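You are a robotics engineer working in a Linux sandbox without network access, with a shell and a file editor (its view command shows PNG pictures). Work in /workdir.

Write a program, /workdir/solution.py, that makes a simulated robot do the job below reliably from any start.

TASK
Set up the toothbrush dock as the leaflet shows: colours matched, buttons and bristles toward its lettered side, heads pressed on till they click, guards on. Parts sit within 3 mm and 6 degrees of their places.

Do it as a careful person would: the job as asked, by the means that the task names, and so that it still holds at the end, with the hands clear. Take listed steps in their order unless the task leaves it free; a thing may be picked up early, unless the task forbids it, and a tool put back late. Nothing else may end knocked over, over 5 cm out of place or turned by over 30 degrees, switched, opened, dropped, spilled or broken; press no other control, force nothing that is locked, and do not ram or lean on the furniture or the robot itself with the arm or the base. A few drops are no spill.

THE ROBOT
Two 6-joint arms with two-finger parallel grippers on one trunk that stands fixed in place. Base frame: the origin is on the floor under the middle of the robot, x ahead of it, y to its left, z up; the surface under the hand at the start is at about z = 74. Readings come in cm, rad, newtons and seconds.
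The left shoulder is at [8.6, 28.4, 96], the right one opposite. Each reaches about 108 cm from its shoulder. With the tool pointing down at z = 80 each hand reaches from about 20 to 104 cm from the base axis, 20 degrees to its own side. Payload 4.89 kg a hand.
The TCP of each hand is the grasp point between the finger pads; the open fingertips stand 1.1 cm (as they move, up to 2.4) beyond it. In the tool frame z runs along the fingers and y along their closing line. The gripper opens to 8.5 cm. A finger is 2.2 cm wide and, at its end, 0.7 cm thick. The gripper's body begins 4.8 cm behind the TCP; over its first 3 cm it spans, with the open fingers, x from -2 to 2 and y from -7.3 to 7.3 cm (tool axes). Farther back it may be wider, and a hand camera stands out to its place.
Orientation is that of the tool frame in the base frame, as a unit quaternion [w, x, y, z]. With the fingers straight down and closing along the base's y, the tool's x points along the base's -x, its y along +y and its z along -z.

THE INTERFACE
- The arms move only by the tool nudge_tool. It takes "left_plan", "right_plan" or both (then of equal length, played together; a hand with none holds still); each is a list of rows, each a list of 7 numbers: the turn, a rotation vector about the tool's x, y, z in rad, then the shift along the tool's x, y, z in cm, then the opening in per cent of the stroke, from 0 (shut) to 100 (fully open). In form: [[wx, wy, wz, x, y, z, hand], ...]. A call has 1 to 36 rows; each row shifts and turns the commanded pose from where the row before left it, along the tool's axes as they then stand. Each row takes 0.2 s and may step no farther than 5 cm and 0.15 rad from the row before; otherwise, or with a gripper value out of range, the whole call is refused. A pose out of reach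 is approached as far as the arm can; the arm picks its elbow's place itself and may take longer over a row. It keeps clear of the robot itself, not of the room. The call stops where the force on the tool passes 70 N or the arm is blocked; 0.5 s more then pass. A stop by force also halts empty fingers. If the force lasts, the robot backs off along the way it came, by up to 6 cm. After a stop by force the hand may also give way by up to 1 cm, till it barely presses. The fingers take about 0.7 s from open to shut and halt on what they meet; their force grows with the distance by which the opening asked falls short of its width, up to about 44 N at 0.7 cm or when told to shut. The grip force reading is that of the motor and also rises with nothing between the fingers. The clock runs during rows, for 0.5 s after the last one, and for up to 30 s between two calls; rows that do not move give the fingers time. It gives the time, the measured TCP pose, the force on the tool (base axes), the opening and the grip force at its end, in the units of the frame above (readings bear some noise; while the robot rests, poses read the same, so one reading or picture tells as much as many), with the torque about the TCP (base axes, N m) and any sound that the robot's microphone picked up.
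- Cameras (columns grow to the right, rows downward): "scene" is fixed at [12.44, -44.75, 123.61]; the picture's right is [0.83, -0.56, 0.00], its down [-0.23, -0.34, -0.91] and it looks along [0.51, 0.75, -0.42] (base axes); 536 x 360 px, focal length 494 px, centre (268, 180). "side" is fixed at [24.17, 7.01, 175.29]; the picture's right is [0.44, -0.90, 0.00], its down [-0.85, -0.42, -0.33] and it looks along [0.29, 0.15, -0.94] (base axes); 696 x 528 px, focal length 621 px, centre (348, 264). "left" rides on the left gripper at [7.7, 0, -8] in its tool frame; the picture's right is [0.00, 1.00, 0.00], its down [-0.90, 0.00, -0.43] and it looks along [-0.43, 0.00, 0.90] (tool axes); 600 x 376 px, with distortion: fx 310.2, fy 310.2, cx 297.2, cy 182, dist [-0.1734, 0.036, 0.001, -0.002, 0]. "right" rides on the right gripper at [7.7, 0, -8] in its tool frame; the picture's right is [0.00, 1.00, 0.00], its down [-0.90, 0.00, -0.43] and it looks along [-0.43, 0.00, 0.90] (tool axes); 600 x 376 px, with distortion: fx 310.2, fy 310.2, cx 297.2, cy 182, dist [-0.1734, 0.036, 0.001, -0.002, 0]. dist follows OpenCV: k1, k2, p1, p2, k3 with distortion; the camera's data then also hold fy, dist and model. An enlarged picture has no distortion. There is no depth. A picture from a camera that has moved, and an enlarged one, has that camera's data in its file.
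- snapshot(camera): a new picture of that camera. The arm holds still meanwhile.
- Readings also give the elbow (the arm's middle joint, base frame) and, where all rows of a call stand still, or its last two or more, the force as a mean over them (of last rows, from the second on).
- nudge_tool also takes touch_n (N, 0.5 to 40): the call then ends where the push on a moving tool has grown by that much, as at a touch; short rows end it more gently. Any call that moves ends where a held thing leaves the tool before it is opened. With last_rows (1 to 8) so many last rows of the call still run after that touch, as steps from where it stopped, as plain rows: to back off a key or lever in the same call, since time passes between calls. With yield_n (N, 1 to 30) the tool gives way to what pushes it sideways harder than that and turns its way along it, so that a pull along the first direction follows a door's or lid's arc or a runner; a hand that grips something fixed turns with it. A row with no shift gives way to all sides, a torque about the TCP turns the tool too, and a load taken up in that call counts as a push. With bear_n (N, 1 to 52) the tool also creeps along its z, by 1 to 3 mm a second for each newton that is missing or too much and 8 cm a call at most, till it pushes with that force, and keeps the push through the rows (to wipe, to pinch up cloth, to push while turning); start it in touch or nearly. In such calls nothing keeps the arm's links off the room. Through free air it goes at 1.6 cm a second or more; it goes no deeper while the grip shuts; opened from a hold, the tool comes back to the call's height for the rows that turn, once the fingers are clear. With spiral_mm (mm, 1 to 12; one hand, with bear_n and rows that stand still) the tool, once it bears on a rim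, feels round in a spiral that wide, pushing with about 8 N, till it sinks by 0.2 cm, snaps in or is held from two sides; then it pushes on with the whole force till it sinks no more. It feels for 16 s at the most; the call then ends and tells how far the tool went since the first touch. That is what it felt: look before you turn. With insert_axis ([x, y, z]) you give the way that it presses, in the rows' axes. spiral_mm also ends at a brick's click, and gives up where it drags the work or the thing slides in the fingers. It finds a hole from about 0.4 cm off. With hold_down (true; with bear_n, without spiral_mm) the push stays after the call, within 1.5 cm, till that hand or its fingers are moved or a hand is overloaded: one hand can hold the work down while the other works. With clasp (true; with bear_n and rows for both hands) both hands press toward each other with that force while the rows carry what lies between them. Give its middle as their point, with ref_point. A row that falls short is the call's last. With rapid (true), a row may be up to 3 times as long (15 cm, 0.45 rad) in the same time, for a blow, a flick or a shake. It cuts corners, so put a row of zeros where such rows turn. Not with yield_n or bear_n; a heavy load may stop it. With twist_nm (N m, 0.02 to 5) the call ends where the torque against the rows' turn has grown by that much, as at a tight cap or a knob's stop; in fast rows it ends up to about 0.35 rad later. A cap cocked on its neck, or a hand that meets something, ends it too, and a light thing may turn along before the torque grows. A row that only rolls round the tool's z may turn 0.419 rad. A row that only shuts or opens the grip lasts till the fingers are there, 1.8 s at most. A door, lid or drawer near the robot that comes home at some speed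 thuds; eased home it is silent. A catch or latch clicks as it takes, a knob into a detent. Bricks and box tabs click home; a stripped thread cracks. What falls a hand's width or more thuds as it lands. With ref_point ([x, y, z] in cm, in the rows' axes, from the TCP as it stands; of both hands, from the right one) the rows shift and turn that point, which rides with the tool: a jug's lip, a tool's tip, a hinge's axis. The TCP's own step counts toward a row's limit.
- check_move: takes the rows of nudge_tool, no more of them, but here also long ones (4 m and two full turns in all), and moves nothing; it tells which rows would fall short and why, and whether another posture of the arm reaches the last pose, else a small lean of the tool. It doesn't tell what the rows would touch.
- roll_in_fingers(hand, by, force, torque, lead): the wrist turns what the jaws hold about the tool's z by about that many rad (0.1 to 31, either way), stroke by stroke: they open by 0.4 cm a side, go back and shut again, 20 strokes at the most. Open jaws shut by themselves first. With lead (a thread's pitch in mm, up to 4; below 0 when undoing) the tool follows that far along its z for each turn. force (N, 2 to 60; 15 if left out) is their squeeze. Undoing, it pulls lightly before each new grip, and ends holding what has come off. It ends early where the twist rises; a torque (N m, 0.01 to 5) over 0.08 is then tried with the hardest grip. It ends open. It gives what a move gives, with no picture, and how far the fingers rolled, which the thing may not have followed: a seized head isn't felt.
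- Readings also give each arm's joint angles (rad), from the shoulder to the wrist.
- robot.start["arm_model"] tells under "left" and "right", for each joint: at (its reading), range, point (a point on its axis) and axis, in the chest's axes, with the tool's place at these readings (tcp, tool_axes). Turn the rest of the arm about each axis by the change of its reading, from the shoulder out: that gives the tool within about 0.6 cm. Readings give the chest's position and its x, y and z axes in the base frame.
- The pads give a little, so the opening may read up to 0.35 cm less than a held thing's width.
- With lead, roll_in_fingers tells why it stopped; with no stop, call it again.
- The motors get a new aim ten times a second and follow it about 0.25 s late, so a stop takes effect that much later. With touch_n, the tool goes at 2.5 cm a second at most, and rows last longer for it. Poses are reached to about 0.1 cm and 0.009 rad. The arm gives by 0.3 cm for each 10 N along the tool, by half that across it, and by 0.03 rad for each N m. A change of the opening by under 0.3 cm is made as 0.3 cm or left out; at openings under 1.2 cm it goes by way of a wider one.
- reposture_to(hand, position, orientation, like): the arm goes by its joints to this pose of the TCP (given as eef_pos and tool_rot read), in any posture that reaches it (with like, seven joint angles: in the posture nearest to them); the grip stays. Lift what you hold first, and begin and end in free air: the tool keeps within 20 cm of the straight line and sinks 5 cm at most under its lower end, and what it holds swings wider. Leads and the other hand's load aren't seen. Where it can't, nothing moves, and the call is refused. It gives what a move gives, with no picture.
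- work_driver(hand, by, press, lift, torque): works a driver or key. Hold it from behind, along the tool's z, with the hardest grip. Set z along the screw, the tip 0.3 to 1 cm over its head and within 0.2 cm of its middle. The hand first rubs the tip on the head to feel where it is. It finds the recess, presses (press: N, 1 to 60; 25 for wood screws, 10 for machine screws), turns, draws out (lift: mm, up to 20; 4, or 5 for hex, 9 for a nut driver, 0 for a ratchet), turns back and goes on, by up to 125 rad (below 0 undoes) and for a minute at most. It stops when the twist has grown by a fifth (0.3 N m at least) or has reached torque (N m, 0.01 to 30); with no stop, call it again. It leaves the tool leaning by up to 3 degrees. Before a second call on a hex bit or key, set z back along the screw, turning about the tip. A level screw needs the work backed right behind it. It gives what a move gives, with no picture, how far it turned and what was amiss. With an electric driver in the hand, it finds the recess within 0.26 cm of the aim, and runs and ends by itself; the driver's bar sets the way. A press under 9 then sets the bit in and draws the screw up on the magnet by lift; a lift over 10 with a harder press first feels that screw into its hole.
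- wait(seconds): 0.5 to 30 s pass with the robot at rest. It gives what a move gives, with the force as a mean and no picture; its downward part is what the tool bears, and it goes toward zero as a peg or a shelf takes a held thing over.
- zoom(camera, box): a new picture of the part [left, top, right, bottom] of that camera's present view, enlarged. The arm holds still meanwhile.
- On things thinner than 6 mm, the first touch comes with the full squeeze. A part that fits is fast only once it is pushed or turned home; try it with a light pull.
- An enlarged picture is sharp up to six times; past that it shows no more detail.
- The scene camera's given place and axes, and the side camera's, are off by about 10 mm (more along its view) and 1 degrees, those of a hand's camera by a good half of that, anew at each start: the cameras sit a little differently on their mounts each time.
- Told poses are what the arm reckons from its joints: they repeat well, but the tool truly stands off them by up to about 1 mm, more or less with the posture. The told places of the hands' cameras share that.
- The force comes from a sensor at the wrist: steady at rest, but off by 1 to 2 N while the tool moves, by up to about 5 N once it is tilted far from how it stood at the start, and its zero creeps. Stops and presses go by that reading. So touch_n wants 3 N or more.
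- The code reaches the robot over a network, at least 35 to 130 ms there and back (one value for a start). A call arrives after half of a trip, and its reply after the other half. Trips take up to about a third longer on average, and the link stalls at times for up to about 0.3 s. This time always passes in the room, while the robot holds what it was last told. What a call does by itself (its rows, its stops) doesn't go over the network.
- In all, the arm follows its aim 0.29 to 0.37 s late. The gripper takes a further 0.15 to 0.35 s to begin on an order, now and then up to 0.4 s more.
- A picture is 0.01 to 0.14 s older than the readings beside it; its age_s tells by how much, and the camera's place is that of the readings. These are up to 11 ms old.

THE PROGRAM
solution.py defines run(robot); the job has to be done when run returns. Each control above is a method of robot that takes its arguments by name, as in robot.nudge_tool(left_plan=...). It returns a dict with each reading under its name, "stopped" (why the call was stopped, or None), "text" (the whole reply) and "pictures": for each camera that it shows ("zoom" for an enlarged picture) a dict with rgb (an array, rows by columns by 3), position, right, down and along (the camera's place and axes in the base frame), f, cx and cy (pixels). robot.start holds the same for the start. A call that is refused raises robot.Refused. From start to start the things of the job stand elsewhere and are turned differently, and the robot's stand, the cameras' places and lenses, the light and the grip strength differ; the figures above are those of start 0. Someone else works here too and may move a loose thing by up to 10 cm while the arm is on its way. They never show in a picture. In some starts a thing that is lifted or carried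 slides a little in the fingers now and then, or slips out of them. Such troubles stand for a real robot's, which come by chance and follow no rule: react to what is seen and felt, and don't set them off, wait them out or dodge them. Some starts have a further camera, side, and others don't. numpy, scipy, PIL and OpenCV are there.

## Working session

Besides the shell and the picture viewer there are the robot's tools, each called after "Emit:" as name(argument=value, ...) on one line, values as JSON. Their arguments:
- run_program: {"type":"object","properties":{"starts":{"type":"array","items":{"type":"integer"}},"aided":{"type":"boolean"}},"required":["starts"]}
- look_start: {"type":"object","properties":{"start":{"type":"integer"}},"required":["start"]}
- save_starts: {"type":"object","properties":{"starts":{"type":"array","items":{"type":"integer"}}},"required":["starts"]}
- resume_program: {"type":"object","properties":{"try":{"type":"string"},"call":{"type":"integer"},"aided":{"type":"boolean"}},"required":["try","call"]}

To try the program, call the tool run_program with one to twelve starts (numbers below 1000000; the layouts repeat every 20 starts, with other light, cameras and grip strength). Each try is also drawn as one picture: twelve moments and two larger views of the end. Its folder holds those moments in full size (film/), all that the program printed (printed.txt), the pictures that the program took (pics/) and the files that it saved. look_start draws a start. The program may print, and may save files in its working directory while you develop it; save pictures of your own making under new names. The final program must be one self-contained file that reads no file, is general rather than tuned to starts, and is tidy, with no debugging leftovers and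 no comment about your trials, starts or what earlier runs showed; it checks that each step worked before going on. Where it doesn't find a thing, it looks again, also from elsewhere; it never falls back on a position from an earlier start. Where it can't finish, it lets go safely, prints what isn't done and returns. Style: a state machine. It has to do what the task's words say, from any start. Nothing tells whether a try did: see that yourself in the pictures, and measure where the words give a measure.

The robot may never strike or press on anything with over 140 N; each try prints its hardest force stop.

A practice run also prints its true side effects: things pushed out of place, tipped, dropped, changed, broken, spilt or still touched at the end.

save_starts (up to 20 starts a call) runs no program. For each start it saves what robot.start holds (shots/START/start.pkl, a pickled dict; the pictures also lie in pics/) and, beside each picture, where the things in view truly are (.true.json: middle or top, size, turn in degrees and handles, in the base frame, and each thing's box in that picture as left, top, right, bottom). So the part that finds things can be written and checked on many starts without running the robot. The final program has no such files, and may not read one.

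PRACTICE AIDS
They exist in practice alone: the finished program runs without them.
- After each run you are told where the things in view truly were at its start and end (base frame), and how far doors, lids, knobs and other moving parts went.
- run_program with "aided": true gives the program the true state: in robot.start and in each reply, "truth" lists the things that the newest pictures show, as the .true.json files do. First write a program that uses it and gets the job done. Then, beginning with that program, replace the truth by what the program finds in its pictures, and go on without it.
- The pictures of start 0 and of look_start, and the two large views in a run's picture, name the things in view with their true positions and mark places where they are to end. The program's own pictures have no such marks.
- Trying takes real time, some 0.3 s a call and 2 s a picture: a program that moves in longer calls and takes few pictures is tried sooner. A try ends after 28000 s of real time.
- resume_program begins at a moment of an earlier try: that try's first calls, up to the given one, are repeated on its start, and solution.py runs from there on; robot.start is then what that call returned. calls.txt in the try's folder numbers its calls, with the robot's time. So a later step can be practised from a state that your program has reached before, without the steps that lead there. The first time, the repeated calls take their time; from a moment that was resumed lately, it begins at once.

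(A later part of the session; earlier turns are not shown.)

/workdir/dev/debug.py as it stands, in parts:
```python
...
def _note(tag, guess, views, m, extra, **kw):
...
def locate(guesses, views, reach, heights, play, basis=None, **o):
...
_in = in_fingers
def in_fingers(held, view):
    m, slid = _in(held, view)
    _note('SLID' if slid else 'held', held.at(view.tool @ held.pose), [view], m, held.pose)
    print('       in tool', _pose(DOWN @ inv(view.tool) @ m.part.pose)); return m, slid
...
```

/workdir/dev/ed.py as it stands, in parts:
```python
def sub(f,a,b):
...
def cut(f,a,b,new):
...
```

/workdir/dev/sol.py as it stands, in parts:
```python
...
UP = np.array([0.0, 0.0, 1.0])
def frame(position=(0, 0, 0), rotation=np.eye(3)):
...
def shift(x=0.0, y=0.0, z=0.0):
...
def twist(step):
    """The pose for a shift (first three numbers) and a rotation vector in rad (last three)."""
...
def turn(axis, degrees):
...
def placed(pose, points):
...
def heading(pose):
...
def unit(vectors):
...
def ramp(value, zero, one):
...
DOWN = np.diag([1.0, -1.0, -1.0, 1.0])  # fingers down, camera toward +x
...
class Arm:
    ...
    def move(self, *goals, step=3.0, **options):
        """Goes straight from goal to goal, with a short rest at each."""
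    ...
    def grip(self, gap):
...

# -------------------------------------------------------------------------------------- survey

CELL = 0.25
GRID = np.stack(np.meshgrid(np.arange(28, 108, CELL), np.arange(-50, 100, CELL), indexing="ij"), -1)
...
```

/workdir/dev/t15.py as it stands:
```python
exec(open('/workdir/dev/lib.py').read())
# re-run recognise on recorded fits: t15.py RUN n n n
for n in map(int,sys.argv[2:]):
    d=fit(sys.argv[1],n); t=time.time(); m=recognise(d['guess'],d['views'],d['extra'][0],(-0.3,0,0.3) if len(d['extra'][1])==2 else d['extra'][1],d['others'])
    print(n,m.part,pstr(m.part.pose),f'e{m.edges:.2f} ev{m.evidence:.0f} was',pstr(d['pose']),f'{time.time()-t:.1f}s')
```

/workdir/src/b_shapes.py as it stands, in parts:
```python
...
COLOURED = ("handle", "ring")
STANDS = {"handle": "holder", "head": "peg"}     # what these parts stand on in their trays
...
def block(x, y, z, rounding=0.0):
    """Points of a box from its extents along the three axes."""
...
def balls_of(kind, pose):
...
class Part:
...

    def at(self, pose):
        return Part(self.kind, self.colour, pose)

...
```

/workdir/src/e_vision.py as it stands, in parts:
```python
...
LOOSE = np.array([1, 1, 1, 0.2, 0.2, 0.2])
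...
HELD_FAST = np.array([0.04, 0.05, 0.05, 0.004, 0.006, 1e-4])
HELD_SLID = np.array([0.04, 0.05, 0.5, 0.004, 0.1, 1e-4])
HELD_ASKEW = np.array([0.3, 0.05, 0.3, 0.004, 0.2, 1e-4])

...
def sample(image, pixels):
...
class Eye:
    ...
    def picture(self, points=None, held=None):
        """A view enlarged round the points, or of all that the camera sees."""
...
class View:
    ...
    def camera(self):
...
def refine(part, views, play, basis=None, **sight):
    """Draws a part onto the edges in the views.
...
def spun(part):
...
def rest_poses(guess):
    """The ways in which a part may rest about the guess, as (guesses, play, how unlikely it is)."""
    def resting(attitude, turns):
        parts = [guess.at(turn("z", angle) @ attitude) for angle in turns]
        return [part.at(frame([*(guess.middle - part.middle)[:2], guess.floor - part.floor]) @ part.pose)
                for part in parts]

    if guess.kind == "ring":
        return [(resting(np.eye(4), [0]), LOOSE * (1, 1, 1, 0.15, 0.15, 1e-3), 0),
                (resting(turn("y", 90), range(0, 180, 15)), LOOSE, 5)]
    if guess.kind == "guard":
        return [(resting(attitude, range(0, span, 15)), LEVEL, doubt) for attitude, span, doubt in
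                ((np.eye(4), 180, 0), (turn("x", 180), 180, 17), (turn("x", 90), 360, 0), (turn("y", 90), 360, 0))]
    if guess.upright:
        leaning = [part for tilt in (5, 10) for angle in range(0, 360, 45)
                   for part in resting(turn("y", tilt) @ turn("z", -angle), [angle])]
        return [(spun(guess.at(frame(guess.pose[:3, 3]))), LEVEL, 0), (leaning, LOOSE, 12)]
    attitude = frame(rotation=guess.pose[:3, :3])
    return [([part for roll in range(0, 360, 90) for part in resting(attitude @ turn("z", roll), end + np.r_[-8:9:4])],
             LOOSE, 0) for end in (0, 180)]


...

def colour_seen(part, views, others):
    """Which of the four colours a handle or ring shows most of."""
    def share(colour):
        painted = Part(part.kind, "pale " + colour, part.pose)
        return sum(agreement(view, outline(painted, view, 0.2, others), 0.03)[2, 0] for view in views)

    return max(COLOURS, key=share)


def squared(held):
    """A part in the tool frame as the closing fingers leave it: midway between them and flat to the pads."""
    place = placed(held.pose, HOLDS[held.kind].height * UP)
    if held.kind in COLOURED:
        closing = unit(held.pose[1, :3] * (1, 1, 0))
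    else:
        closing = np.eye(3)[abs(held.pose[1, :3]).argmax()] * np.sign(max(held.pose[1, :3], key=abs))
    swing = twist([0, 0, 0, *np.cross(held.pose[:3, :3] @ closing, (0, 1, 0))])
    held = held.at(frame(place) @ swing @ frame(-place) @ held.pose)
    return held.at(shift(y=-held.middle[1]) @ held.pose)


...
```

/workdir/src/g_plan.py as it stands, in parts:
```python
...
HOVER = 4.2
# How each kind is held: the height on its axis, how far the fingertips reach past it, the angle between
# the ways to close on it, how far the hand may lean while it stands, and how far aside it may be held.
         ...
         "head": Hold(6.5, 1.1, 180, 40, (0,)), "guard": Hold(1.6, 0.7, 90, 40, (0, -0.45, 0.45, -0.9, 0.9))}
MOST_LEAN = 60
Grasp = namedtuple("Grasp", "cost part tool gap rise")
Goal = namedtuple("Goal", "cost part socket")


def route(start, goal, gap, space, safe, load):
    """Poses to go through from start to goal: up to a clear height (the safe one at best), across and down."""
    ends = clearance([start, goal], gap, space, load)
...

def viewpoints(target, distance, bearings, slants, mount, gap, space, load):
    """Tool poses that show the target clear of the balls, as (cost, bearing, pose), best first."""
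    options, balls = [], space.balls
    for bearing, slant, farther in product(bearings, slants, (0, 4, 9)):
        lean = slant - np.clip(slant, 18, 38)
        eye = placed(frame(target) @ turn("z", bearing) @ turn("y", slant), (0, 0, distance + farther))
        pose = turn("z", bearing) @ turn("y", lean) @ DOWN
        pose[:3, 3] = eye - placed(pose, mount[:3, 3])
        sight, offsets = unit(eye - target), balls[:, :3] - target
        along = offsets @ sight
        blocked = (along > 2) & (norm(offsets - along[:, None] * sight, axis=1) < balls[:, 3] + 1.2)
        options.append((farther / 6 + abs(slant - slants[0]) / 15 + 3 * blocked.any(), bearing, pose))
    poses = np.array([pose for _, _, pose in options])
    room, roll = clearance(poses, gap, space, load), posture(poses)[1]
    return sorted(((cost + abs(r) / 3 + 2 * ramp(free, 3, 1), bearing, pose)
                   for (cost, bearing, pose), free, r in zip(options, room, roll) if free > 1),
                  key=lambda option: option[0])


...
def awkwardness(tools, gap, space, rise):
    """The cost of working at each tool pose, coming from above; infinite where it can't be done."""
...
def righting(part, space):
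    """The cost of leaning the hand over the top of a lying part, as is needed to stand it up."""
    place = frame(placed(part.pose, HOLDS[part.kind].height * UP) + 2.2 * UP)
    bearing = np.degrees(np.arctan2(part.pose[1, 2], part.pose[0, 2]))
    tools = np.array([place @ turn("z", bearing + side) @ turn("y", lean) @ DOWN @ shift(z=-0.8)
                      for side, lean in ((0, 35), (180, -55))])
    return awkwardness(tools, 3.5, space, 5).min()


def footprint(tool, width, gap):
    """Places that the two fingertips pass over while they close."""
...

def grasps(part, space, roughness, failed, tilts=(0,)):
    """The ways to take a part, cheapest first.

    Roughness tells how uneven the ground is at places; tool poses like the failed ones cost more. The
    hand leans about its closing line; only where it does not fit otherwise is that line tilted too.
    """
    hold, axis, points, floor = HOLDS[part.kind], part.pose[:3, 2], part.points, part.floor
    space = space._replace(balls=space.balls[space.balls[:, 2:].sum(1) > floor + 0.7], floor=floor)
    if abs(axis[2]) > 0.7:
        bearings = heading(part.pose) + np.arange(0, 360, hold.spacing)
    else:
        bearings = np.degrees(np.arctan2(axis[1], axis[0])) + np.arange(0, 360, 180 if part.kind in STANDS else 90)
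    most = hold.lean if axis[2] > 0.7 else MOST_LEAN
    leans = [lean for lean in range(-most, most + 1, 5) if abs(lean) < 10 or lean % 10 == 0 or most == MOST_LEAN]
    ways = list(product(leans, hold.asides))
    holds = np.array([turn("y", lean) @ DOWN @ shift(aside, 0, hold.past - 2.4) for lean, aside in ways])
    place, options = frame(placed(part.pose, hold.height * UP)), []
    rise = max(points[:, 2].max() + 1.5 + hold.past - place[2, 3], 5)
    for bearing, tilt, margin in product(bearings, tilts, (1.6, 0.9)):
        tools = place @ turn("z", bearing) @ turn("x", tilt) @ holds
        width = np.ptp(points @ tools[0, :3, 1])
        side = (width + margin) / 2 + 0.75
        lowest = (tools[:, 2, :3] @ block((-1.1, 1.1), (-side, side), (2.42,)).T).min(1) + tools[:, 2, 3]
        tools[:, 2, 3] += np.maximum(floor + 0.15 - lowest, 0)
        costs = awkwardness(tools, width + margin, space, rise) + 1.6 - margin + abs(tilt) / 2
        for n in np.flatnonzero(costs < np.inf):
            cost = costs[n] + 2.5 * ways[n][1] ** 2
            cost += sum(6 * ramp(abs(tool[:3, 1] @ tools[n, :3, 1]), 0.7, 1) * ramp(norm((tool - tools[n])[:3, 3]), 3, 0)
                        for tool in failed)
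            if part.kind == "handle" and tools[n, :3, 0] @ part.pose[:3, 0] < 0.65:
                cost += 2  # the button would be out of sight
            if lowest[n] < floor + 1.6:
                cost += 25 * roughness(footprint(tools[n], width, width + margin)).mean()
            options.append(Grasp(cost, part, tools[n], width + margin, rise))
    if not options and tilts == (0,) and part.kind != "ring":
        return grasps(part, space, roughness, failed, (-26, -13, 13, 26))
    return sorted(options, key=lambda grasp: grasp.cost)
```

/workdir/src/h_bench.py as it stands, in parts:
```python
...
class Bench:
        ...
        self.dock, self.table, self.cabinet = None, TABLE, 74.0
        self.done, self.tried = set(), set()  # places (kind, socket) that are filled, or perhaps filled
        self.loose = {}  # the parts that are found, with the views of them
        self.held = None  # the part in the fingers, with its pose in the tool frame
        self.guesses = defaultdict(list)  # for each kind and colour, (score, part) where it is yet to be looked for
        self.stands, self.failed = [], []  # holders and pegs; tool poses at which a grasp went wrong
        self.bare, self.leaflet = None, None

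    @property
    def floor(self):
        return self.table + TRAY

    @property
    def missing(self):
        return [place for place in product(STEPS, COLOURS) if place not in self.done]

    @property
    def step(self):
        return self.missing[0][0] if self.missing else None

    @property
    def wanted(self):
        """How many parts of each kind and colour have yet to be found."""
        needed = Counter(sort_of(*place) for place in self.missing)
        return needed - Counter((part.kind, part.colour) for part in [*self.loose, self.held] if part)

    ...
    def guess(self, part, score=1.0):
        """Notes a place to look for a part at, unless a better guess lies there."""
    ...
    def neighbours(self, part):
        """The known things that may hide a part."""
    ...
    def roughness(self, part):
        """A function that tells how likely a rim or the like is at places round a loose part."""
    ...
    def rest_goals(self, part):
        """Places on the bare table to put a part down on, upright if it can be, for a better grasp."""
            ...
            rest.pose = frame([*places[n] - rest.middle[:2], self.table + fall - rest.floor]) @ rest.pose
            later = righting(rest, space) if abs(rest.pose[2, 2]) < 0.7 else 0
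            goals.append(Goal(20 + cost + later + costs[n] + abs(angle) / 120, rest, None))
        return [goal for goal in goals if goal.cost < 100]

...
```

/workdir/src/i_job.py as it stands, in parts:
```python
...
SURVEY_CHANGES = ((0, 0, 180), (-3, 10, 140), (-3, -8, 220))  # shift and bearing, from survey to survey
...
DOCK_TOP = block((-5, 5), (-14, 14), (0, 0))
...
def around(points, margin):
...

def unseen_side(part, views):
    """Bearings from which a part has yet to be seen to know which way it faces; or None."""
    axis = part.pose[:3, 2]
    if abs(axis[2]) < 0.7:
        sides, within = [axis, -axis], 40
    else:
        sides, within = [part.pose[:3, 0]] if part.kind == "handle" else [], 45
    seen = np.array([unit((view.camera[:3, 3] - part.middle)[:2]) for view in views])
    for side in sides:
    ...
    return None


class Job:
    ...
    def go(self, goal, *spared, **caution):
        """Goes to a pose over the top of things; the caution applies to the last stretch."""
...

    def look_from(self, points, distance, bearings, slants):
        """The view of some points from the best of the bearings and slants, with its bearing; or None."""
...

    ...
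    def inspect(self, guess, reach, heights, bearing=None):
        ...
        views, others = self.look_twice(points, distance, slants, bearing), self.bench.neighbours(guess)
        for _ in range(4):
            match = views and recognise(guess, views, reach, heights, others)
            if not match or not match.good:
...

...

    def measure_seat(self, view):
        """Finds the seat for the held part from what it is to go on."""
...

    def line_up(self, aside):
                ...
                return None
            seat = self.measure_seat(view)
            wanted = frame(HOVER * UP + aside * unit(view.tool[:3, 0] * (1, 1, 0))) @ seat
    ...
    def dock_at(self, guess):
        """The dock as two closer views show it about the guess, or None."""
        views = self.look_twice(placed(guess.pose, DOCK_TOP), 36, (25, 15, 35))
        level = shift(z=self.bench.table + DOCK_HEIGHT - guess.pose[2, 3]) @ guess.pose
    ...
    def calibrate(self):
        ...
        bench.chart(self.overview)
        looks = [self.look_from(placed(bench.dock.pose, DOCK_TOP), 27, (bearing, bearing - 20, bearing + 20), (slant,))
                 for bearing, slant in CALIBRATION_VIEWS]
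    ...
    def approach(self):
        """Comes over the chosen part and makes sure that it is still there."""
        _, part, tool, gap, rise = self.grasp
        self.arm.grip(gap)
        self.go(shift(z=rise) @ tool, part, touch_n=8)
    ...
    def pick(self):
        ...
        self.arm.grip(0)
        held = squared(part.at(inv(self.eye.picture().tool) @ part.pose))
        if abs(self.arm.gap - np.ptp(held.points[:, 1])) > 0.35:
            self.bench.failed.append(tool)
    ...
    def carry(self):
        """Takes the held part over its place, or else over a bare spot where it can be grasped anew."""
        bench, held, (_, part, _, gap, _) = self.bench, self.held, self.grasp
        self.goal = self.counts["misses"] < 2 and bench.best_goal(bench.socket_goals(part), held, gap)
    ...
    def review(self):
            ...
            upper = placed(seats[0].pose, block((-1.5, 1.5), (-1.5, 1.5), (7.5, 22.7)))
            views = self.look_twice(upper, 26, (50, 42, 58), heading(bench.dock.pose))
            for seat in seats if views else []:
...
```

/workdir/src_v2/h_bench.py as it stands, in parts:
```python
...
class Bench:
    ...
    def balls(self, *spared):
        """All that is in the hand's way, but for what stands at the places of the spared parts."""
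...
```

View /workdir/m.png

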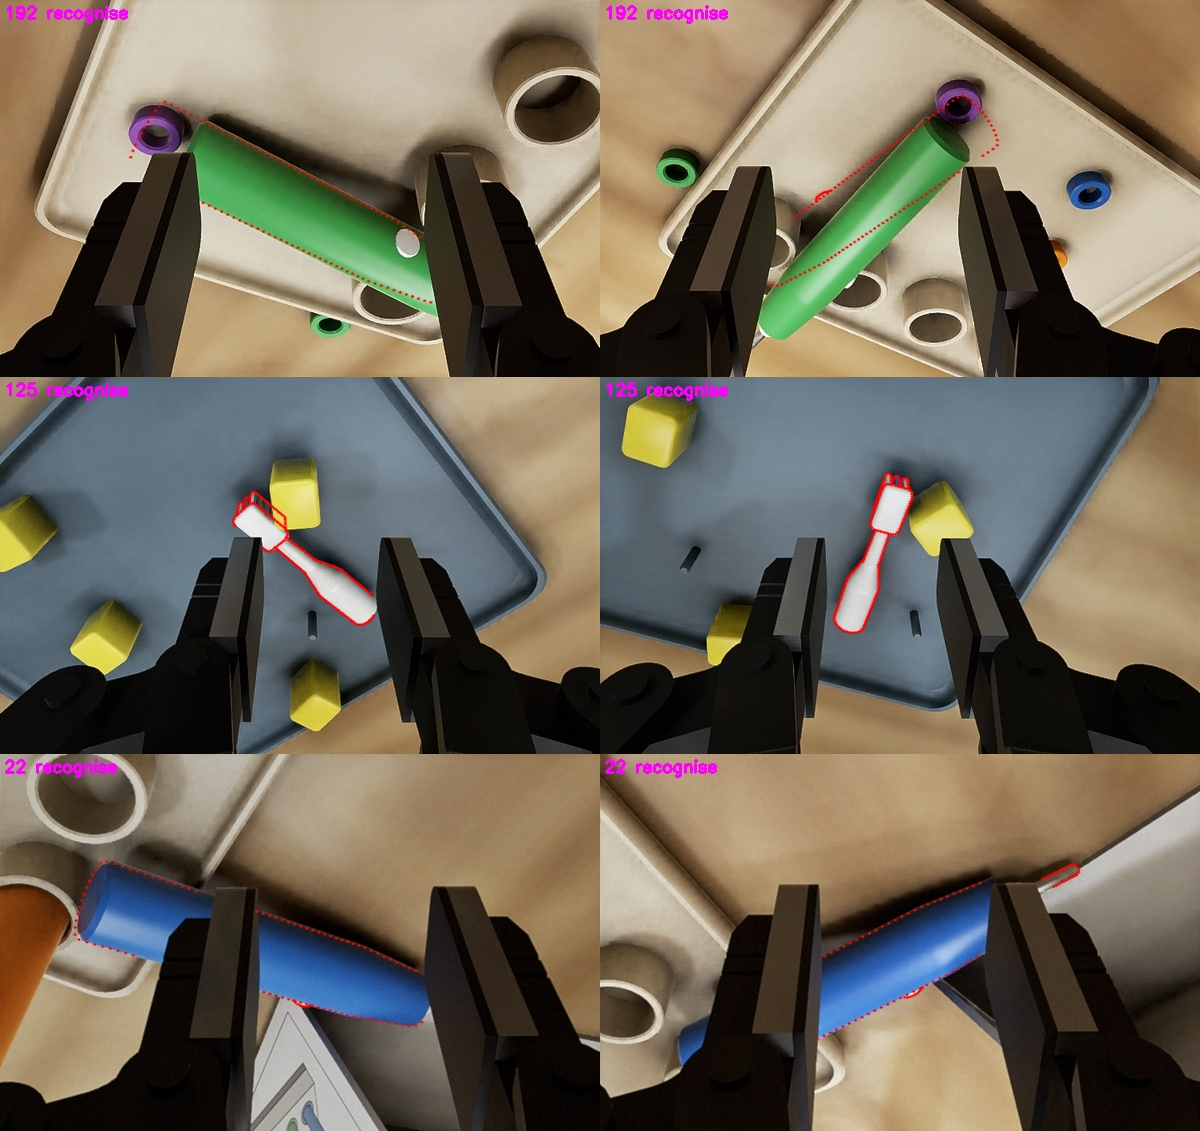

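```bash
cd /workdir && cat > /tmp/e5.py <<'E'
exec(open('/workdir/dev/ed.py').read())
B='src/b_shapes.py'
sub(B,'''    def at(self, pose):''','''    @property
    def lying(self):
        return abs(self.pose[2, 2]) < 0.7

    def section(self, height):
        """The points of the pieces that lie about a height on the part's axis."""
        return placed(self.pose, np.vstack([piece.points for piece in self.shape if
                                            piece.points[:, 2].min() - 0.3 < height < piece.points[:, 2].max() + 0.3]))

    def at(self, pose):''')
V='src/e_vision.py'
sub(V,'''HELD_SLID = np.array([0.04, 0.05, 0.5, 0.004, 0.1, 1e-4])
HELD_ASKEW = np.array([0.3, 0.05, 0.3, 0.004, 0.2, 1e-4])''','''HELD_SLID = np.array([0.04, 0.05, 0.5, 0.02, 0.1, 1e-4])
HELD_ASKEW = np.array([0.3, 0.1, 0.3, 0.05, 0.2, 1e-4])''')
cut(V,'''    attitude = frame(rotation=guess.pose[:3, :3])
    return [([part for roll''','def colour_seen(','''    bearing = np.degrees(np.arctan2(guess.pose[1, 2], guess.pose[0, 2]))
    attitudes = [turn("y", slope) @ turn("z", roll) for slope in range(80, 101, 5)
                 for roll in range(0, 360, 90 if guess.kind == "head" else 360)]
    return [([part for attitude in attitudes for part in resting(attitude, bearing + end + np.r_[-10:11:5])], LOOSE, 0)
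            for end in (0, 180)]


def recognise(guess, views, reach, heights, others):
    """The best match for a part that rests about the guess, in whatever way."""
    sight = dict(others=others, above=guess.floor + 2.5 if guess.kind == "handle" and guess.upright else -np.inf)
    lengthwise = 0.3
    if guess.kind in STANDS and guess.lying:  # it may be propped on something
        reach, heights, lengthwise = 2.4, (-0.3, 0.3, 1.0, 1.8, 3.3), 4
    matches = []
    for guesses, play, doubt in rest_poses(guess):
        match = locate(guesses, views, reach, heights, play, **sight)
        if guess.kind in STANDS:
            basis = frame(match.part.middle, match.part.pose[:3, :3])
            slides = np.arange(-lengthwise, lengthwise + 0.01, 0.1)
            match = max(match, locate(spun(match.part), views, 0.16, slides, play, basis, **sight), key=evidence)
        matches.append((match.evidence - doubt * len(views), match))
    return max(matches, key=lambda entry: entry[0])[1]


''')
cut(V,'def squared(','# -------------------------------------------------------------------------------------- survey' if False else None,'''def squared(held, height):
    """A part in the tool frame as the fingers leave it that close at a height: midway and flat to the pads."""
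    place = placed(held.pose, height * UP)
    if held.kind in COLOURED and abs(held.pose[1, 2]) < 0.7:
        closing = unit(held.pose[1, :3] * (1, 1, 0))
    else:
        closing = np.eye(3)[abs(held.pose[1, :3]).argmax()] * np.sign(max(held.pose[1, :3], key=abs))
    swing = twist([0, 0, 0, *np.cross(held.pose[:3, :3] @ closing, (0, 1, 0))])
    held = held.at(frame(place) @ swing @ frame(-place) @ held.pose)
    sides = held.section(height)[:, 1]
    return held.at(shift(y=-(sides.min() + sides.max()) / 2) @ held.pose)


def in_fingers(held, height, views, trusted=False):
    """The best match for a part that was held thus in the tool frame, and whether it has moved since.

    The views have to give the same place for the camera. A trusted pose is only touched up.
    """
    tool = views[0].tool
    part = held.at(tool @ held.pose)
    axis = part.pose[:3, 2]
    across = unit(np.cross(tool[:3, 1], axis))
    basis = frame(placed(part.pose, height * UP), np.c_[across, np.cross(axis, across), axis])

    def tipped(pitches, rocks):
        return [part.at(basis @ turn("y", pitch) @ turn("x", rock) @ inv(basis) @ part.pose)
                for pitch in pitches for rock in rocks]

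    best = fast = refine(part, views, HELD_FAST, basis)
    if not trusted:
        slid = locate(tipped(range(-6, 7), (0,)), views, 0, np.arange(-1.6, 0.9, 0.06), HELD_SLID, basis)
        if slid.edges > fast.edges + 0.06 and slid.evidence > fast.evidence + 6 * len(views):
            best = slid
    if best.edges < 0.55 and len(views) > 1:
        askew = locate(tipped(range(-32, 33, 4), (-3, 0, 3)), views, 0.8, np.arange(-1.2, 1.3, 0.15), HELD_ASKEW, basis)
        if askew.edges > best.edges + 0.12:
            best = askew
    return best, best is not fast


''')
G='src/g_plan.py'
cut(G,'# How each kind is held','MOST_LEAN = 60','''# How each kind is held: the heights on its axis (the later ones only where it lies), how far the fingertips
# reach past, the angle between the ways to close on it, how far the hand may lean while it stands, and how
# far aside of the fingers' middle it may be.
Hold = namedtuple("Hold", "heights past spacing lean asides")
HOLDS = {"handle": Hold((10.3, 6.5, 3.0), 1.0, 15, 20, (0,)),
         "ring": Hold((0.4,), 0.25, 15, 20, (0, -0.45, 0.45, -0.8, 0.8)),
         "head": Hold((6.5, 1.3), 1.1, 180, 40, (0,)),
         "guard": Hold((1.6,), 0.7, 90, 40, (0, -0.45, 0.45, -0.9, 0.9))}
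''')
sub(G,'"cost part tool gap rise")','"cost part tool gap rise height")')
sub(G,'''Goal = namedtuple("Goal", "cost part socket")
''','''Goal = namedtuple("Goal", "cost part socket")
# A way to look: from how far, at which angles from the vertical (best first), and how far off the fingers'
# line the target may lie in the picture; beyond 30 degrees it shows between the fingers.
Look = namedtuple("Look", "distance slants sight", defaults=(38,))
''')
sub(G,'def viewpoints(target, distance, bearings, slants, mount, gap, space, load):','def viewpoints(target, look, bearings, mount, gap, space, load):')
sub(G,'''    options, balls = [], space.balls
''','''    options, balls, (distance, slants, most) = [], space.balls, look
''')
sub(G,'np.clip(slant, 18, 38)','np.clip(slant, 15, most)')
sub(G,'HOLDS[part.kind].height * UP','HOLDS[part.kind].heights[0] * UP')
cut(G,'def grasps(',None,'''def grasps(part, space, roughness, failed, tilts=(0,)):
    """The ways to take a part, cheapest first.

    Roughness tells how uneven the ground is at places; tool poses like the failed ones cost more. The
    hand leans about its closing line; only where it does not fit otherwise is that line tilted too.
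    """
    hold, axis, floor = HOLDS[part.kind], part.pose[:3, 2], part.floor
    space = space._replace(balls=space.balls[space.balls[:, 2:].sum(1) > floor + 0.7], floor=floor)
    if part.lying:
        bearings = np.degrees(np.arctan2(axis[1], axis[0])) + np.arange(0, 360, 180 if part.kind in STANDS else 90)
    else:
        bearings = heading(part.pose) + np.arange(0, 360, hold.spacing)
    most = hold.lean if axis[2] > 0.7 else MOST_LEAN
    leans = [lean for lean in range(-most, most + 1, 5) if abs(lean) < 10 or lean % 10 == 0 or most == MOST_LEAN]
    ways = list(product(leans, hold.asides))
    holds = np.array([turn("y", lean) @ DOWN @ shift(aside, 0, hold.past - 2.4) for lean, aside in ways])
    options = []
    for height, bearing, tilt, margin in product(hold.heights[:None if part.lying else 1], bearings, tilts, (1.6, 0.9)):
        place = frame(placed(part.pose, height * UP)) @ turn("z", bearing) @ turn("x", tilt)
        sides = placed(inv(place), part.section(height))[:, 1]
        tools, width = place @ shift(y=(sides.min() + sides.max()) / 2) @ holds, np.ptp(sides)
        gap, rise = width + margin, max(part.points[:, 2].max() + 1.5 + hold.past - place[2, 3], 5)
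        tips = block((-1.1, 1.1), (-gap / 2 - 0.75, gap / 2 + 0.75), (2.42,))
        lowest = (tools[:, 2, :3] @ tips.T).min(1) + tools[:, 2, 3]
        tools[:, 2, 3] += np.maximum(floor + 0.15 - lowest, 0)
        costs = awkwardness(tools, gap, space, rise) + 1.6 - margin + abs(tilt) / 2 + 3 * (height != hold.heights[0])
        if not part.lying:
            costs += 40 * abs(axis @ place[:3, 1]) * (part.kind in STANDS)  # it would stay askew between the pads
        for n in np.flatnonzero(costs < np.inf):
            cost = costs[n] + 2.5 * ways[n][1] ** 2
            cost += sum(6 * ramp(abs(tool[:3, 1] @ tools[n, :3, 1]), 0.7, 1) * ramp(norm((tool - tools[n])[:3, 3]), 3, 0)
                        for tool in failed)
            if part.kind == "handle" and tools[n, :3, 0] @ part.pose[:3, 0] < 0.65:
                cost += 2  # the button would be out of sight
            if lowest[n] < floor + 1.6:
                cost += 25 * roughness(footprint(tools[n], width, gap)).mean()
            options.append(Grasp(cost, part, tools[n], gap, rise, height))
    if not options and tilts == (0,) and part.kind != "ring":
        return grasps(part, space, roughness, failed, (-26, -13, 13, 26))
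    return sorted(options, key=lambda grasp: grasp.cost)


''')
H='src/h_bench.py'
sub(H,'''            later = righting(rest, space) if abs(rest.pose[2, 2]) < 0.7 else 0
''','''            ends = sample(self.bare, (balls_of(rest.kind, rest.pose)[None, :, 1::-1] - GRID[0, 0, ::-1]) / CELL)
            later = righting(rest, space) + 10 * ramp(ends.min(), 2.5, 0) if rest.lying else 0
''')
J='src/i_job.py'
cut(J,'def unseen_side(','    seen = np.array','''def unseen_side(part, views):
    """Bearings from which a part has yet to be seen to know which way it faces; or None."""
    if part.lying:
        sides, within = [part.pose[:3, 2], -part.pose[:3, 2]], 40
    else:
        sides, within = [part.pose[:3, 0]] if part.kind == "handle" else [], 45
''')
cut(J,'    def look_from(','    def measure_seat(','''    def look_from(self, points, look, bearings):
        """The view of some points from the best of the bearings, with its bearing; or None."""
        options = viewpoints((points.min(0) + points.max(0)) / 2, look, bearings, self.eye.mount, self.arm.gap,
                             self.bench.space(), self.load)
        if not options:
            return None
        self.go(options[0][2])
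        return self.eye.picture(points, self.held), options[0][1]

    def look_twice(self, points, look, bearing=None):
        """Two views of some points from different sides; the first from about the bearing, if it can be."""
        if bearing is None:
            bearing = SURVEY_CHANGES[(self.counts["surveys"] - 1) % len(SURVEY_CHANGES)][2]
        first = (self.look_from(points, look, bearing + np.r_[-40:41:20])
                 or self.look_from(points, look, bearing + np.r_[60:301:20]))
        if not first:
            return []
        view, bearing = first
        second = (self.look_from(points, look, bearing + np.r_[60:121:20, -120:-59:20])
                  or self.look_from(points, look, bearing + np.r_[30, -30, 150, -150]))
        return [view, second[0]] if second else [view]

    def inspect(self, guess, reach, heights, bearing=None):
        """Looks closely for a part about the guess. Gives the part and the views of it, or None."""
        look, margin = Look(21, (35, 25, 45, 55)), 2.3
        if guess.kind in STANDS and guess.lying:
            look, margin = Look(28, (30, 20, 40), 17), 3.0
        elif guess.kind == "handle":
            look, margin = Look(27, (45, 38, 55)), 1.2
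        points = around(guess.points, margin)
        views, others = self.look_twice(points, look, bearing), self.bench.neighbours(guess)
        for _ in range(4):
            match = views and recognise(guess, views, reach, heights, others)
            if not match or not match.good:
                return None
            part = match.part
            if part.colour and colour_seen(part, views, others) != part.colour:
                return None
            bearings = unseen_side(part, views)
            seen = bearings and self.look_from(points, look._replace(slants=(50, 40)), bearings)
            if not seen:
                break
            views.append(seen[0])
        return part, views

    def measure_held(self, view, points, trusted):
        """Finds how the part lies in the fingers. Gives whether it does, and whether it seemed to have moved.

        What lies behind the part can pass for its edge, so a change has to show against a second background.
        """
        view.held = None
        match, moved = in_fingers(self.held, self.grasp.height, [view], trusted)
        doubted = not trusted and (moved or match.edges < 0.5)
        if doubted:
            start = self.arm.aim
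            self.arm.move(shift(z=5) @ start, step=1.5)
            second = self.eye.picture(points + 5 * UP)
            second.told = view.told
            self.arm.move(start, step=1.5, touch_n=8)
            match, moved = in_fingers(self.held, self.grasp.height, [view, second])
        view.held = self.held.at(inv(view.tool) @ match.part.pose)
        if moved and match.good:
            self.bench.held = view.held
        return match.good, doubted

''')
cut(J,'''        for _ in range(4):
            base = self.goal''','''            seat = self.measure_seat(view)''','''        trusted = False
        for _ in range(4):
            base = self.goal.part.pose[:3, 3] + [(0, 0, -1.5), (0, 0, 2.4)]
            points = np.vstack([around(placed(self.arm.pose, self.held.points), 0.8), around(base, 1.8)])
            view = self.eye.picture(points, self.held)
            found, doubted = self.measure_held(view, points, trusted)
            if not found:
                return None
            trusted, pose = trusted or doubted, view.tool @ view.held.pose
''')
sub(J,'self.look_twice(placed(guess.pose, DOCK_TOP), 36, (25, 15, 35))','self.look_twice(placed(guess.pose, DOCK_TOP), Look(36, (25, 15, 35)))')
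sub(J,'''placed(bench.dock.pose, DOCK_TOP), 27, (bearing, bearing - 20, bearing + 20), (slant,))''','''placed(bench.dock.pose, DOCK_TOP), Look(27, (slant,)), bearing + np.r_[0, -20, 20])''')
sub(J,'self.look_twice(upper, 26, (50, 42, 58), heading','self.look_twice(upper, Look(26, (50, 42, 58)), heading')
sub(J,'''        _, part, tool, gap, rise = self.grasp
        self.arm.grip(gap)''','''        _, part, tool, gap, rise, _ = self.grasp
        self.arm.grip(gap)''')
sub(J,'''        _, part, tool, gap, rise = self.grasp
        if self''','''        _, part, tool, gap, rise, height = self.grasp
        if self''')
sub(J,'''@ part.pose))
        if abs(self.arm.gap - np.ptp(held.points[:, 1])) > 0.35:''','''@ part.pose), height)
        if abs(self.arm.gap - np.ptp(held.section(height)[:, 1])) > 0.35:''')
sub(J,'bench, held, (_, part, _, gap, _) = self.bench, self.held, self.grasp','bench, held, part, gap = self.bench, self.held, self.grasp.part, self.grasp.gap')
D='dev/debug.py'
sub(D,'''def in_fingers(held, view):
    m, slid = _in(held, view)
    _note('SLID' if slid else 'held', held.at(view.tool @ held.pose), [view], m, held.pose)''','''def in_fingers(held, height, views, trusted=False):
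    m, slid = _in(held, height, views, trusted); view = views[0]
    _note('SLID' if slid else 'held', held.at(view.tool @ held.pose), views, m, held.pose)''')
E
python3 /tmp/e5.py && ./build.sh && python3 dev/t15.py 019_start3 16 17 192 193 194 ; python3 dev/t15.py 019_start2 21 22 24 38 39 51 52 53; python3 dev/t15.py 019_start6 106 107 82;  python3 dev/t15.py 018_start5 20 23 29
```

```text
16 green handle [49.839 41.683 75.327] y33.6 t80.0 e0.61 ev71 was [49.83  42.153 75.787] y-92.1 t88.4 2.1s
17 green handle [52.049 41.56  76.252] y95.8 t95.3 e0.32 ev35 was [52.211 41.213 75.404] y-81.3 t90.3 2.3s
192 green handle [51.586 41.758 75.846] y93.5 t81.8 e0.74 ev159 was [50.159 41.985 75.96 ] y-96.0 t90.1 2.3s
193 green handle [51.645 41.774 75.677] y92.9 t80.9 e0.72 ev263 was [49.963 42.03  75.397] y81.2 t88.4 3.3s
194 green handle [51.997 41.343 75.315] y92.9 t81.0 e0.34 ev81 was [51.872 41.618 75.848] y-77.7 t89.1 2.3s
21 blue handle [74.881 41.684 77.262] y-97.9 t98.1 e0.63 ev60 was [75.085 40.002 75.631] y-79.2 t86.4 1.8s
22 blue handle [74.553 41.858 77.512] y-90.7 t100.3 e0.68 ev132 was [74.492 41.562 77.19 ] y-90.5 t98.9 2.7s
24 blue handle [74.515 41.594 77.262] y-90.1 t99.6 e0.67 ev295 was [74.512 40.987 76.266] y-88.2 t93.0 4.9s
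38 blue handle [59.441 75.67  75.82 ] y-88.1 t93.2 e0.47 ev85 was [59.468 75.942 75.358] y-89.9 t90.1 2.2s
39 blue handle [59.443 75.878 75.242] y-89.5 t89.5 e0.62 ev231 was [59.396 75.79  75.66 ] y-89.2 t92.0 3.5s
51 orange handle [58.263 68.691 76.219] y11.6 t94.1 e0.59 ev139 was [58.457 85.928 73.552] y13.8 t79.3 2.1s
52 orange handle [58.379 68.63  76.096] y11.2 t93.3 e0.69 ev155 was [58.337 68.625 76.144] y11.6 t93.4 1.9s
53 orange handle [59.01  68.688 75.447] y9.9 t90.5 e0.67 ev255 was [59.124 68.706 75.353] y9.6 t90.1 3.0s
106 head [58.299 -9.368 75.274] y-170.9 t85.1 e0.73 ev217 was [58.299 -9.368 75.276] y-169.8 t85.1 5.7s
107 head [58.308 -9.365 75.355] y164.1 t86.0 e0.70 ev342 was [58.308 -9.367 75.356] y165.7 t86.0 9.7s
82 head [ 57.443 -22.524  74.55 ] y180.0 t0.0 e0.61 ev241 was [ 57.443 -22.524  74.55 ] y180.0 t0.0 1.4s
20 blue handle [70.159 33.452 74.483] y177.0 t0.0 e0.76 ev224 was [70.164 33.448 74.182] y-75.3 t0.0 1.1s
23 orange handle [69.701 27.862 74.494] y177.0 t0.0 e0.76 ev221 was [69.721 27.862 74.178] y-174.5 t0.0 1.4s
29 orange handle [71.572 10.766 75.119] y-62.2 t0.0 e0.73 ev205 was [71.573 10.765 75.121] y-62.3 t0.0 1.2s
```

```bash
cd /workdir && cat build.sh && wc -l src/* solution.py
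```

```text
#!/bin/bash
# build.sh [extra dev files] -> solution.py
cd /workdir; cat src/[a-z]_*.py "$@" > solution.py; cp solution.py dev/sol.py; python3 -m py_compile solution.py
    68 src/a_geometry.py
   141 src/b_shapes.py
   208 src/d_arm.py
   381 src/e_vision.py
   138 src/f_survey.py
   127 src/g_plan.py
   208 src/h_bench.py
   445 src/i_job.py
  1716 solution.py
  3432 total
```

```bash
cd /workdir && cat src/a*.py src/b*.py
```

```text
"""Sets up the toothbrush dock as its leaflet shows.

The left arm does the work and finds everything with its own hand camera. Lengths are in cm and
angles in degrees; a pose is a 4x4 matrix in the base frame. A part's own frame has its origin in
the middle of its underside, z up its axis and x toward its button or bristles.
"""
from collections import Counter, defaultdict, namedtuple
from dataclasses import dataclass
from functools import cached_property, lru_cache
from itertools import islice, product

import cv2
import numpy as np
from numpy.linalg import inv, norm
from scipy.optimize import least_squares
from scipy.spatial import ConvexHull
from scipy.spatial.transform import Rotation

# ------------------------------------------------------------------------------------ geometry

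UP = np.array([0.0, 0.0, 1.0])


def frame(position=(0, 0, 0), rotation=np.eye(3)):
    pose = np.eye(4)
    pose[:3, :3], pose[:3, 3] = rotation, position
    return pose


def shift(x=0.0, y=0.0, z=0.0):
    return frame((x, y, z))


def twist(step):
    """The pose for a shift (first three numbers) and a rotation vector in rad (last three)."""
    return frame(step[:3], cv2.Rodrigues(np.array(step[3:], float))[0])


def untwist(pose):
    return np.r_[pose[:3, 3], Rotation.from_matrix(pose[:3, :3]).as_rotvec()]


def turn(axis, degrees):
    step = np.zeros(6)
    step[3 + "xyz".index(axis)] = np.radians(degrees)
    return twist(step)


def placed(pose, points):
    return np.asarray(points, float) @ pose[:3, :3].T + pose[:3, 3]


def heading(pose):
    return np.degrees(np.arctan2(pose[1, 0], pose[0, 0]))


def wrapped(degrees):
    return (degrees + 180) % 360 - 180


def unit(vectors):
    return vectors / np.maximum(norm(vectors, axis=-1, keepdims=True), 1e-9)


def ramp(value, zero, one):
    return np.clip((value - zero) / (one - zero), 0, 1)


# -------------------------------------------------------------------------------------- shapes

COLOURS = ("blue", "green", "orange", "purple")  # left to right, seen from the lettered side
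STEPS = ("handle", "ring", "head", "guard")      # the leaflet's order
COLOURED = ("handle", "ring")
STANDS = {"handle": "holder", "head": "peg"}     # what these parts stand on in their trays
TABLE, TRAY = 74.0, 0.6
DOCK_HEIGHT, SOCKET_DEPTH, SOCKET_MARK = 3.6, 2.4, 2.145
# The dock's frame lies in the middle of its top, with x toward the lettered side.
DOCK_SIZE = ((-4.5, 4.5), (-12.5, 12.5), (-DOCK_HEIGHT, 0))
SOCKETS = {colour: np.array([0.0, 6.0 * n - 9.0, 0.0]) for n, colour in enumerate(COLOURS)}
# Where each part belongs, from the floor of its socket.
SEATS = {"handle": shift(), "ring": shift(z=13.5), "head": shift(z=14.3),
         "guard": shift(x=0.38, z=19.8)}


class Piece:
    """A convex piece of a thing. A flat one is only a marking: it hides nothing."""

    def __init__(self, points, colour=None, flat=False):
        self.points, self.colour = np.asarray(points, float), colour
        self.planes = None if flat else np.unique(ConvexHull(points).equations.round(4), axis=0)


def lathe(*profile, count=32):
    """Points of a body of revolution from (radius, height) pairs."""
    angles = np.linspace(0, 2 * np.pi, count, endpoint=False)
    return np.array([(r * np.cos(a), r * np.sin(a), z) for r, z in profile for a in angles])


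def block(x, y, z, rounding=0.0):
    """Points of a box from its extents along the three axes."""
    if not rounding:
        return np.array(list(product(x, y, z)), float)
    core = block(*[(low + rounding, high - rounding) for low, high in (x, y, z)])
    ball = unit(np.array([d for d in product((-1.0, 0.0, 1.0), repeat=3) if any(d)]))
    points = (core[:, None] + rounding * ball).reshape(-1, 3)
    return points[ConvexHull(points).vertices]


def forward(points, y, z):
    """Lays a body of revolution along x, with its axis at y and z."""
    return placed(shift(0, y, z) @ turn("y", 90), points)


@lru_cache(None)
def shape(kind, colour=None):
    if kind == "dock":
        mark = lathe((SOCKET_MARK, 0), count=48)
        return [Piece(mark + SOCKETS[c], "pale " + c, flat=True) for c in COLOURS]
    if kind == "dock body":
        return [Piece(block(*DOCK_SIZE))]
    if kind in STANDS.values():
        radius = 1.8 if kind == "holder" else 0.2
        return [Piece(lathe((radius, 0), (radius, 2.0), count=16))]
    if kind == "handle":
        button = forward(lathe((0.5, 1.39)), 0, 8.8)
        rim = np.c_[np.sqrt(1.31 ** 2 - button[:, 1] ** 2), button[:, 1:]]
        return [Piece(lathe((1.3, 0), (1.31, 10.5), (1.05, 13.48)), colour),
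                Piece(lathe((0.5, 13.48), (0.5, 14.17), (0.42, 14.27)), "white"),
                Piece(lathe((0.21, 14.22), (0.21, 16.11), (0.15, 16.26), count=16)),
                Piece(np.vstack([button, rim]), "white")]
    if kind == "ring":
        return [Piece(lathe((0.92, 0), (0.97, 0.05), (0.97, 0.74), (0.92, 0.79)), colour),
                Piece(lathe((0.63, 0.79)), flat=True), Piece(lathe((0.63, 0)), flat=True)]
    if kind == "ringed handle":
        return shape("handle", colour) + [Piece(placed(SEATS["ring"], piece.points), piece.colour, piece.planes is None)
                                          for piece in shape("ring", colour)]
    if kind == "head":
        tuft = lathe((0.12, 0.15), (0.12, 1.13), count=12)
        tufts = [Piece(np.vstack([forward(tuft, y, z) for z in (5.64, 7.34)]), c)
                 for y, c in ((-0.37, "white"), (0, "blue"), (0.37, "white"))]
        return [Piece(lathe((0.735, 0), (0.735, 2.33), (0.37, 3.55)), "white"),
                Piece(lathe((0.37, 3.0), (0.29, 5.8), count=16), "white"),
                Piece(block((-0.37, 0.24), (-0.62, 0.62), (5.44, 7.57), 0.25), "white")] + tufts
    shell = block((-1.03, 1.03), (-0.88, 0.88), (-0.26, 2.35), 0.26)
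    return [Piece(np.maximum(shell, (-9, -9, 0)), "yellow"),
            Piece(block((-0.83, 0.83), (-0.68, 0.68), (0, 0)), flat=True)]


def column(radius, low, high, x=0.0):
    """Balls (x, y, z, radius) that fill an upright cylinder."""
    heights = np.linspace(low, high, int((high - low) / max(radius, 0.5)) + 2)
    return [(x, 0, z, radius) for z in heights]


BALLS = {"handle": np.array(column(1.4, 1.0, 12.6) + column(0.55, 13.8, 15.9)),
         "ring": np.array([(0, 0, 0.4, 1.05)]),
         "head": np.array(column(0.8, 0.6, 5.0) + column(0.9, 6.0, 7.1, 0.4)),
         "guard": np.array([(0, 0, 1.15, 1.45)]),
         "holder": np.array([(0, 0, 0.4, 1.8)] + [(*point, 0.55) for point in lathe((1.3, 1.6), count=12)]),
         "peg": np.array(column(0.3, 0.3, 2.0)),
         "dock": np.array([(x, y, -1.5, 2.0) for x in (-3, 0, 3) for y in range(-11, 12, 2)])}


def balls_of(kind, pose):
    return np.c_[placed(pose, BALLS[kind][:, :3]), BALLS[kind][:, 3]]


@dataclass(eq=False)
class Part:
    kind: str
    colour: str
    pose: np.ndarray

    @property
    def shape(self):
        return shape(self.kind, self.colour)

    @property
    def points(self):
        return placed(self.pose, np.vstack([piece.points for piece in self.shape]))

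    @property
    def middle(self):
        return (self.points.min(0) + self.points.max(0)) / 2

    @property
    def floor(self):
        return self.points[:, 2].min()

    @property
    def upright(self):
        return self.pose[2, 2] > 0.97

    @property
    def lying(self):
        return abs(self.pose[2, 2]) < 0.7

    def section(self, height):
        """The points of the pieces that lie about a height on the part's axis."""
        return placed(self.pose, np.vstack([piece.points for piece in self.shape if
                                            piece.points[:, 2].min() - 0.3 < height < piece.points[:, 2].max() + 0.3]))

    def at(self, pose):
        return Part(self.kind, self.colour, pose)

    def __str__(self):
        return f"{self.colour} {self.kind}" if self.colour else self.kind
```

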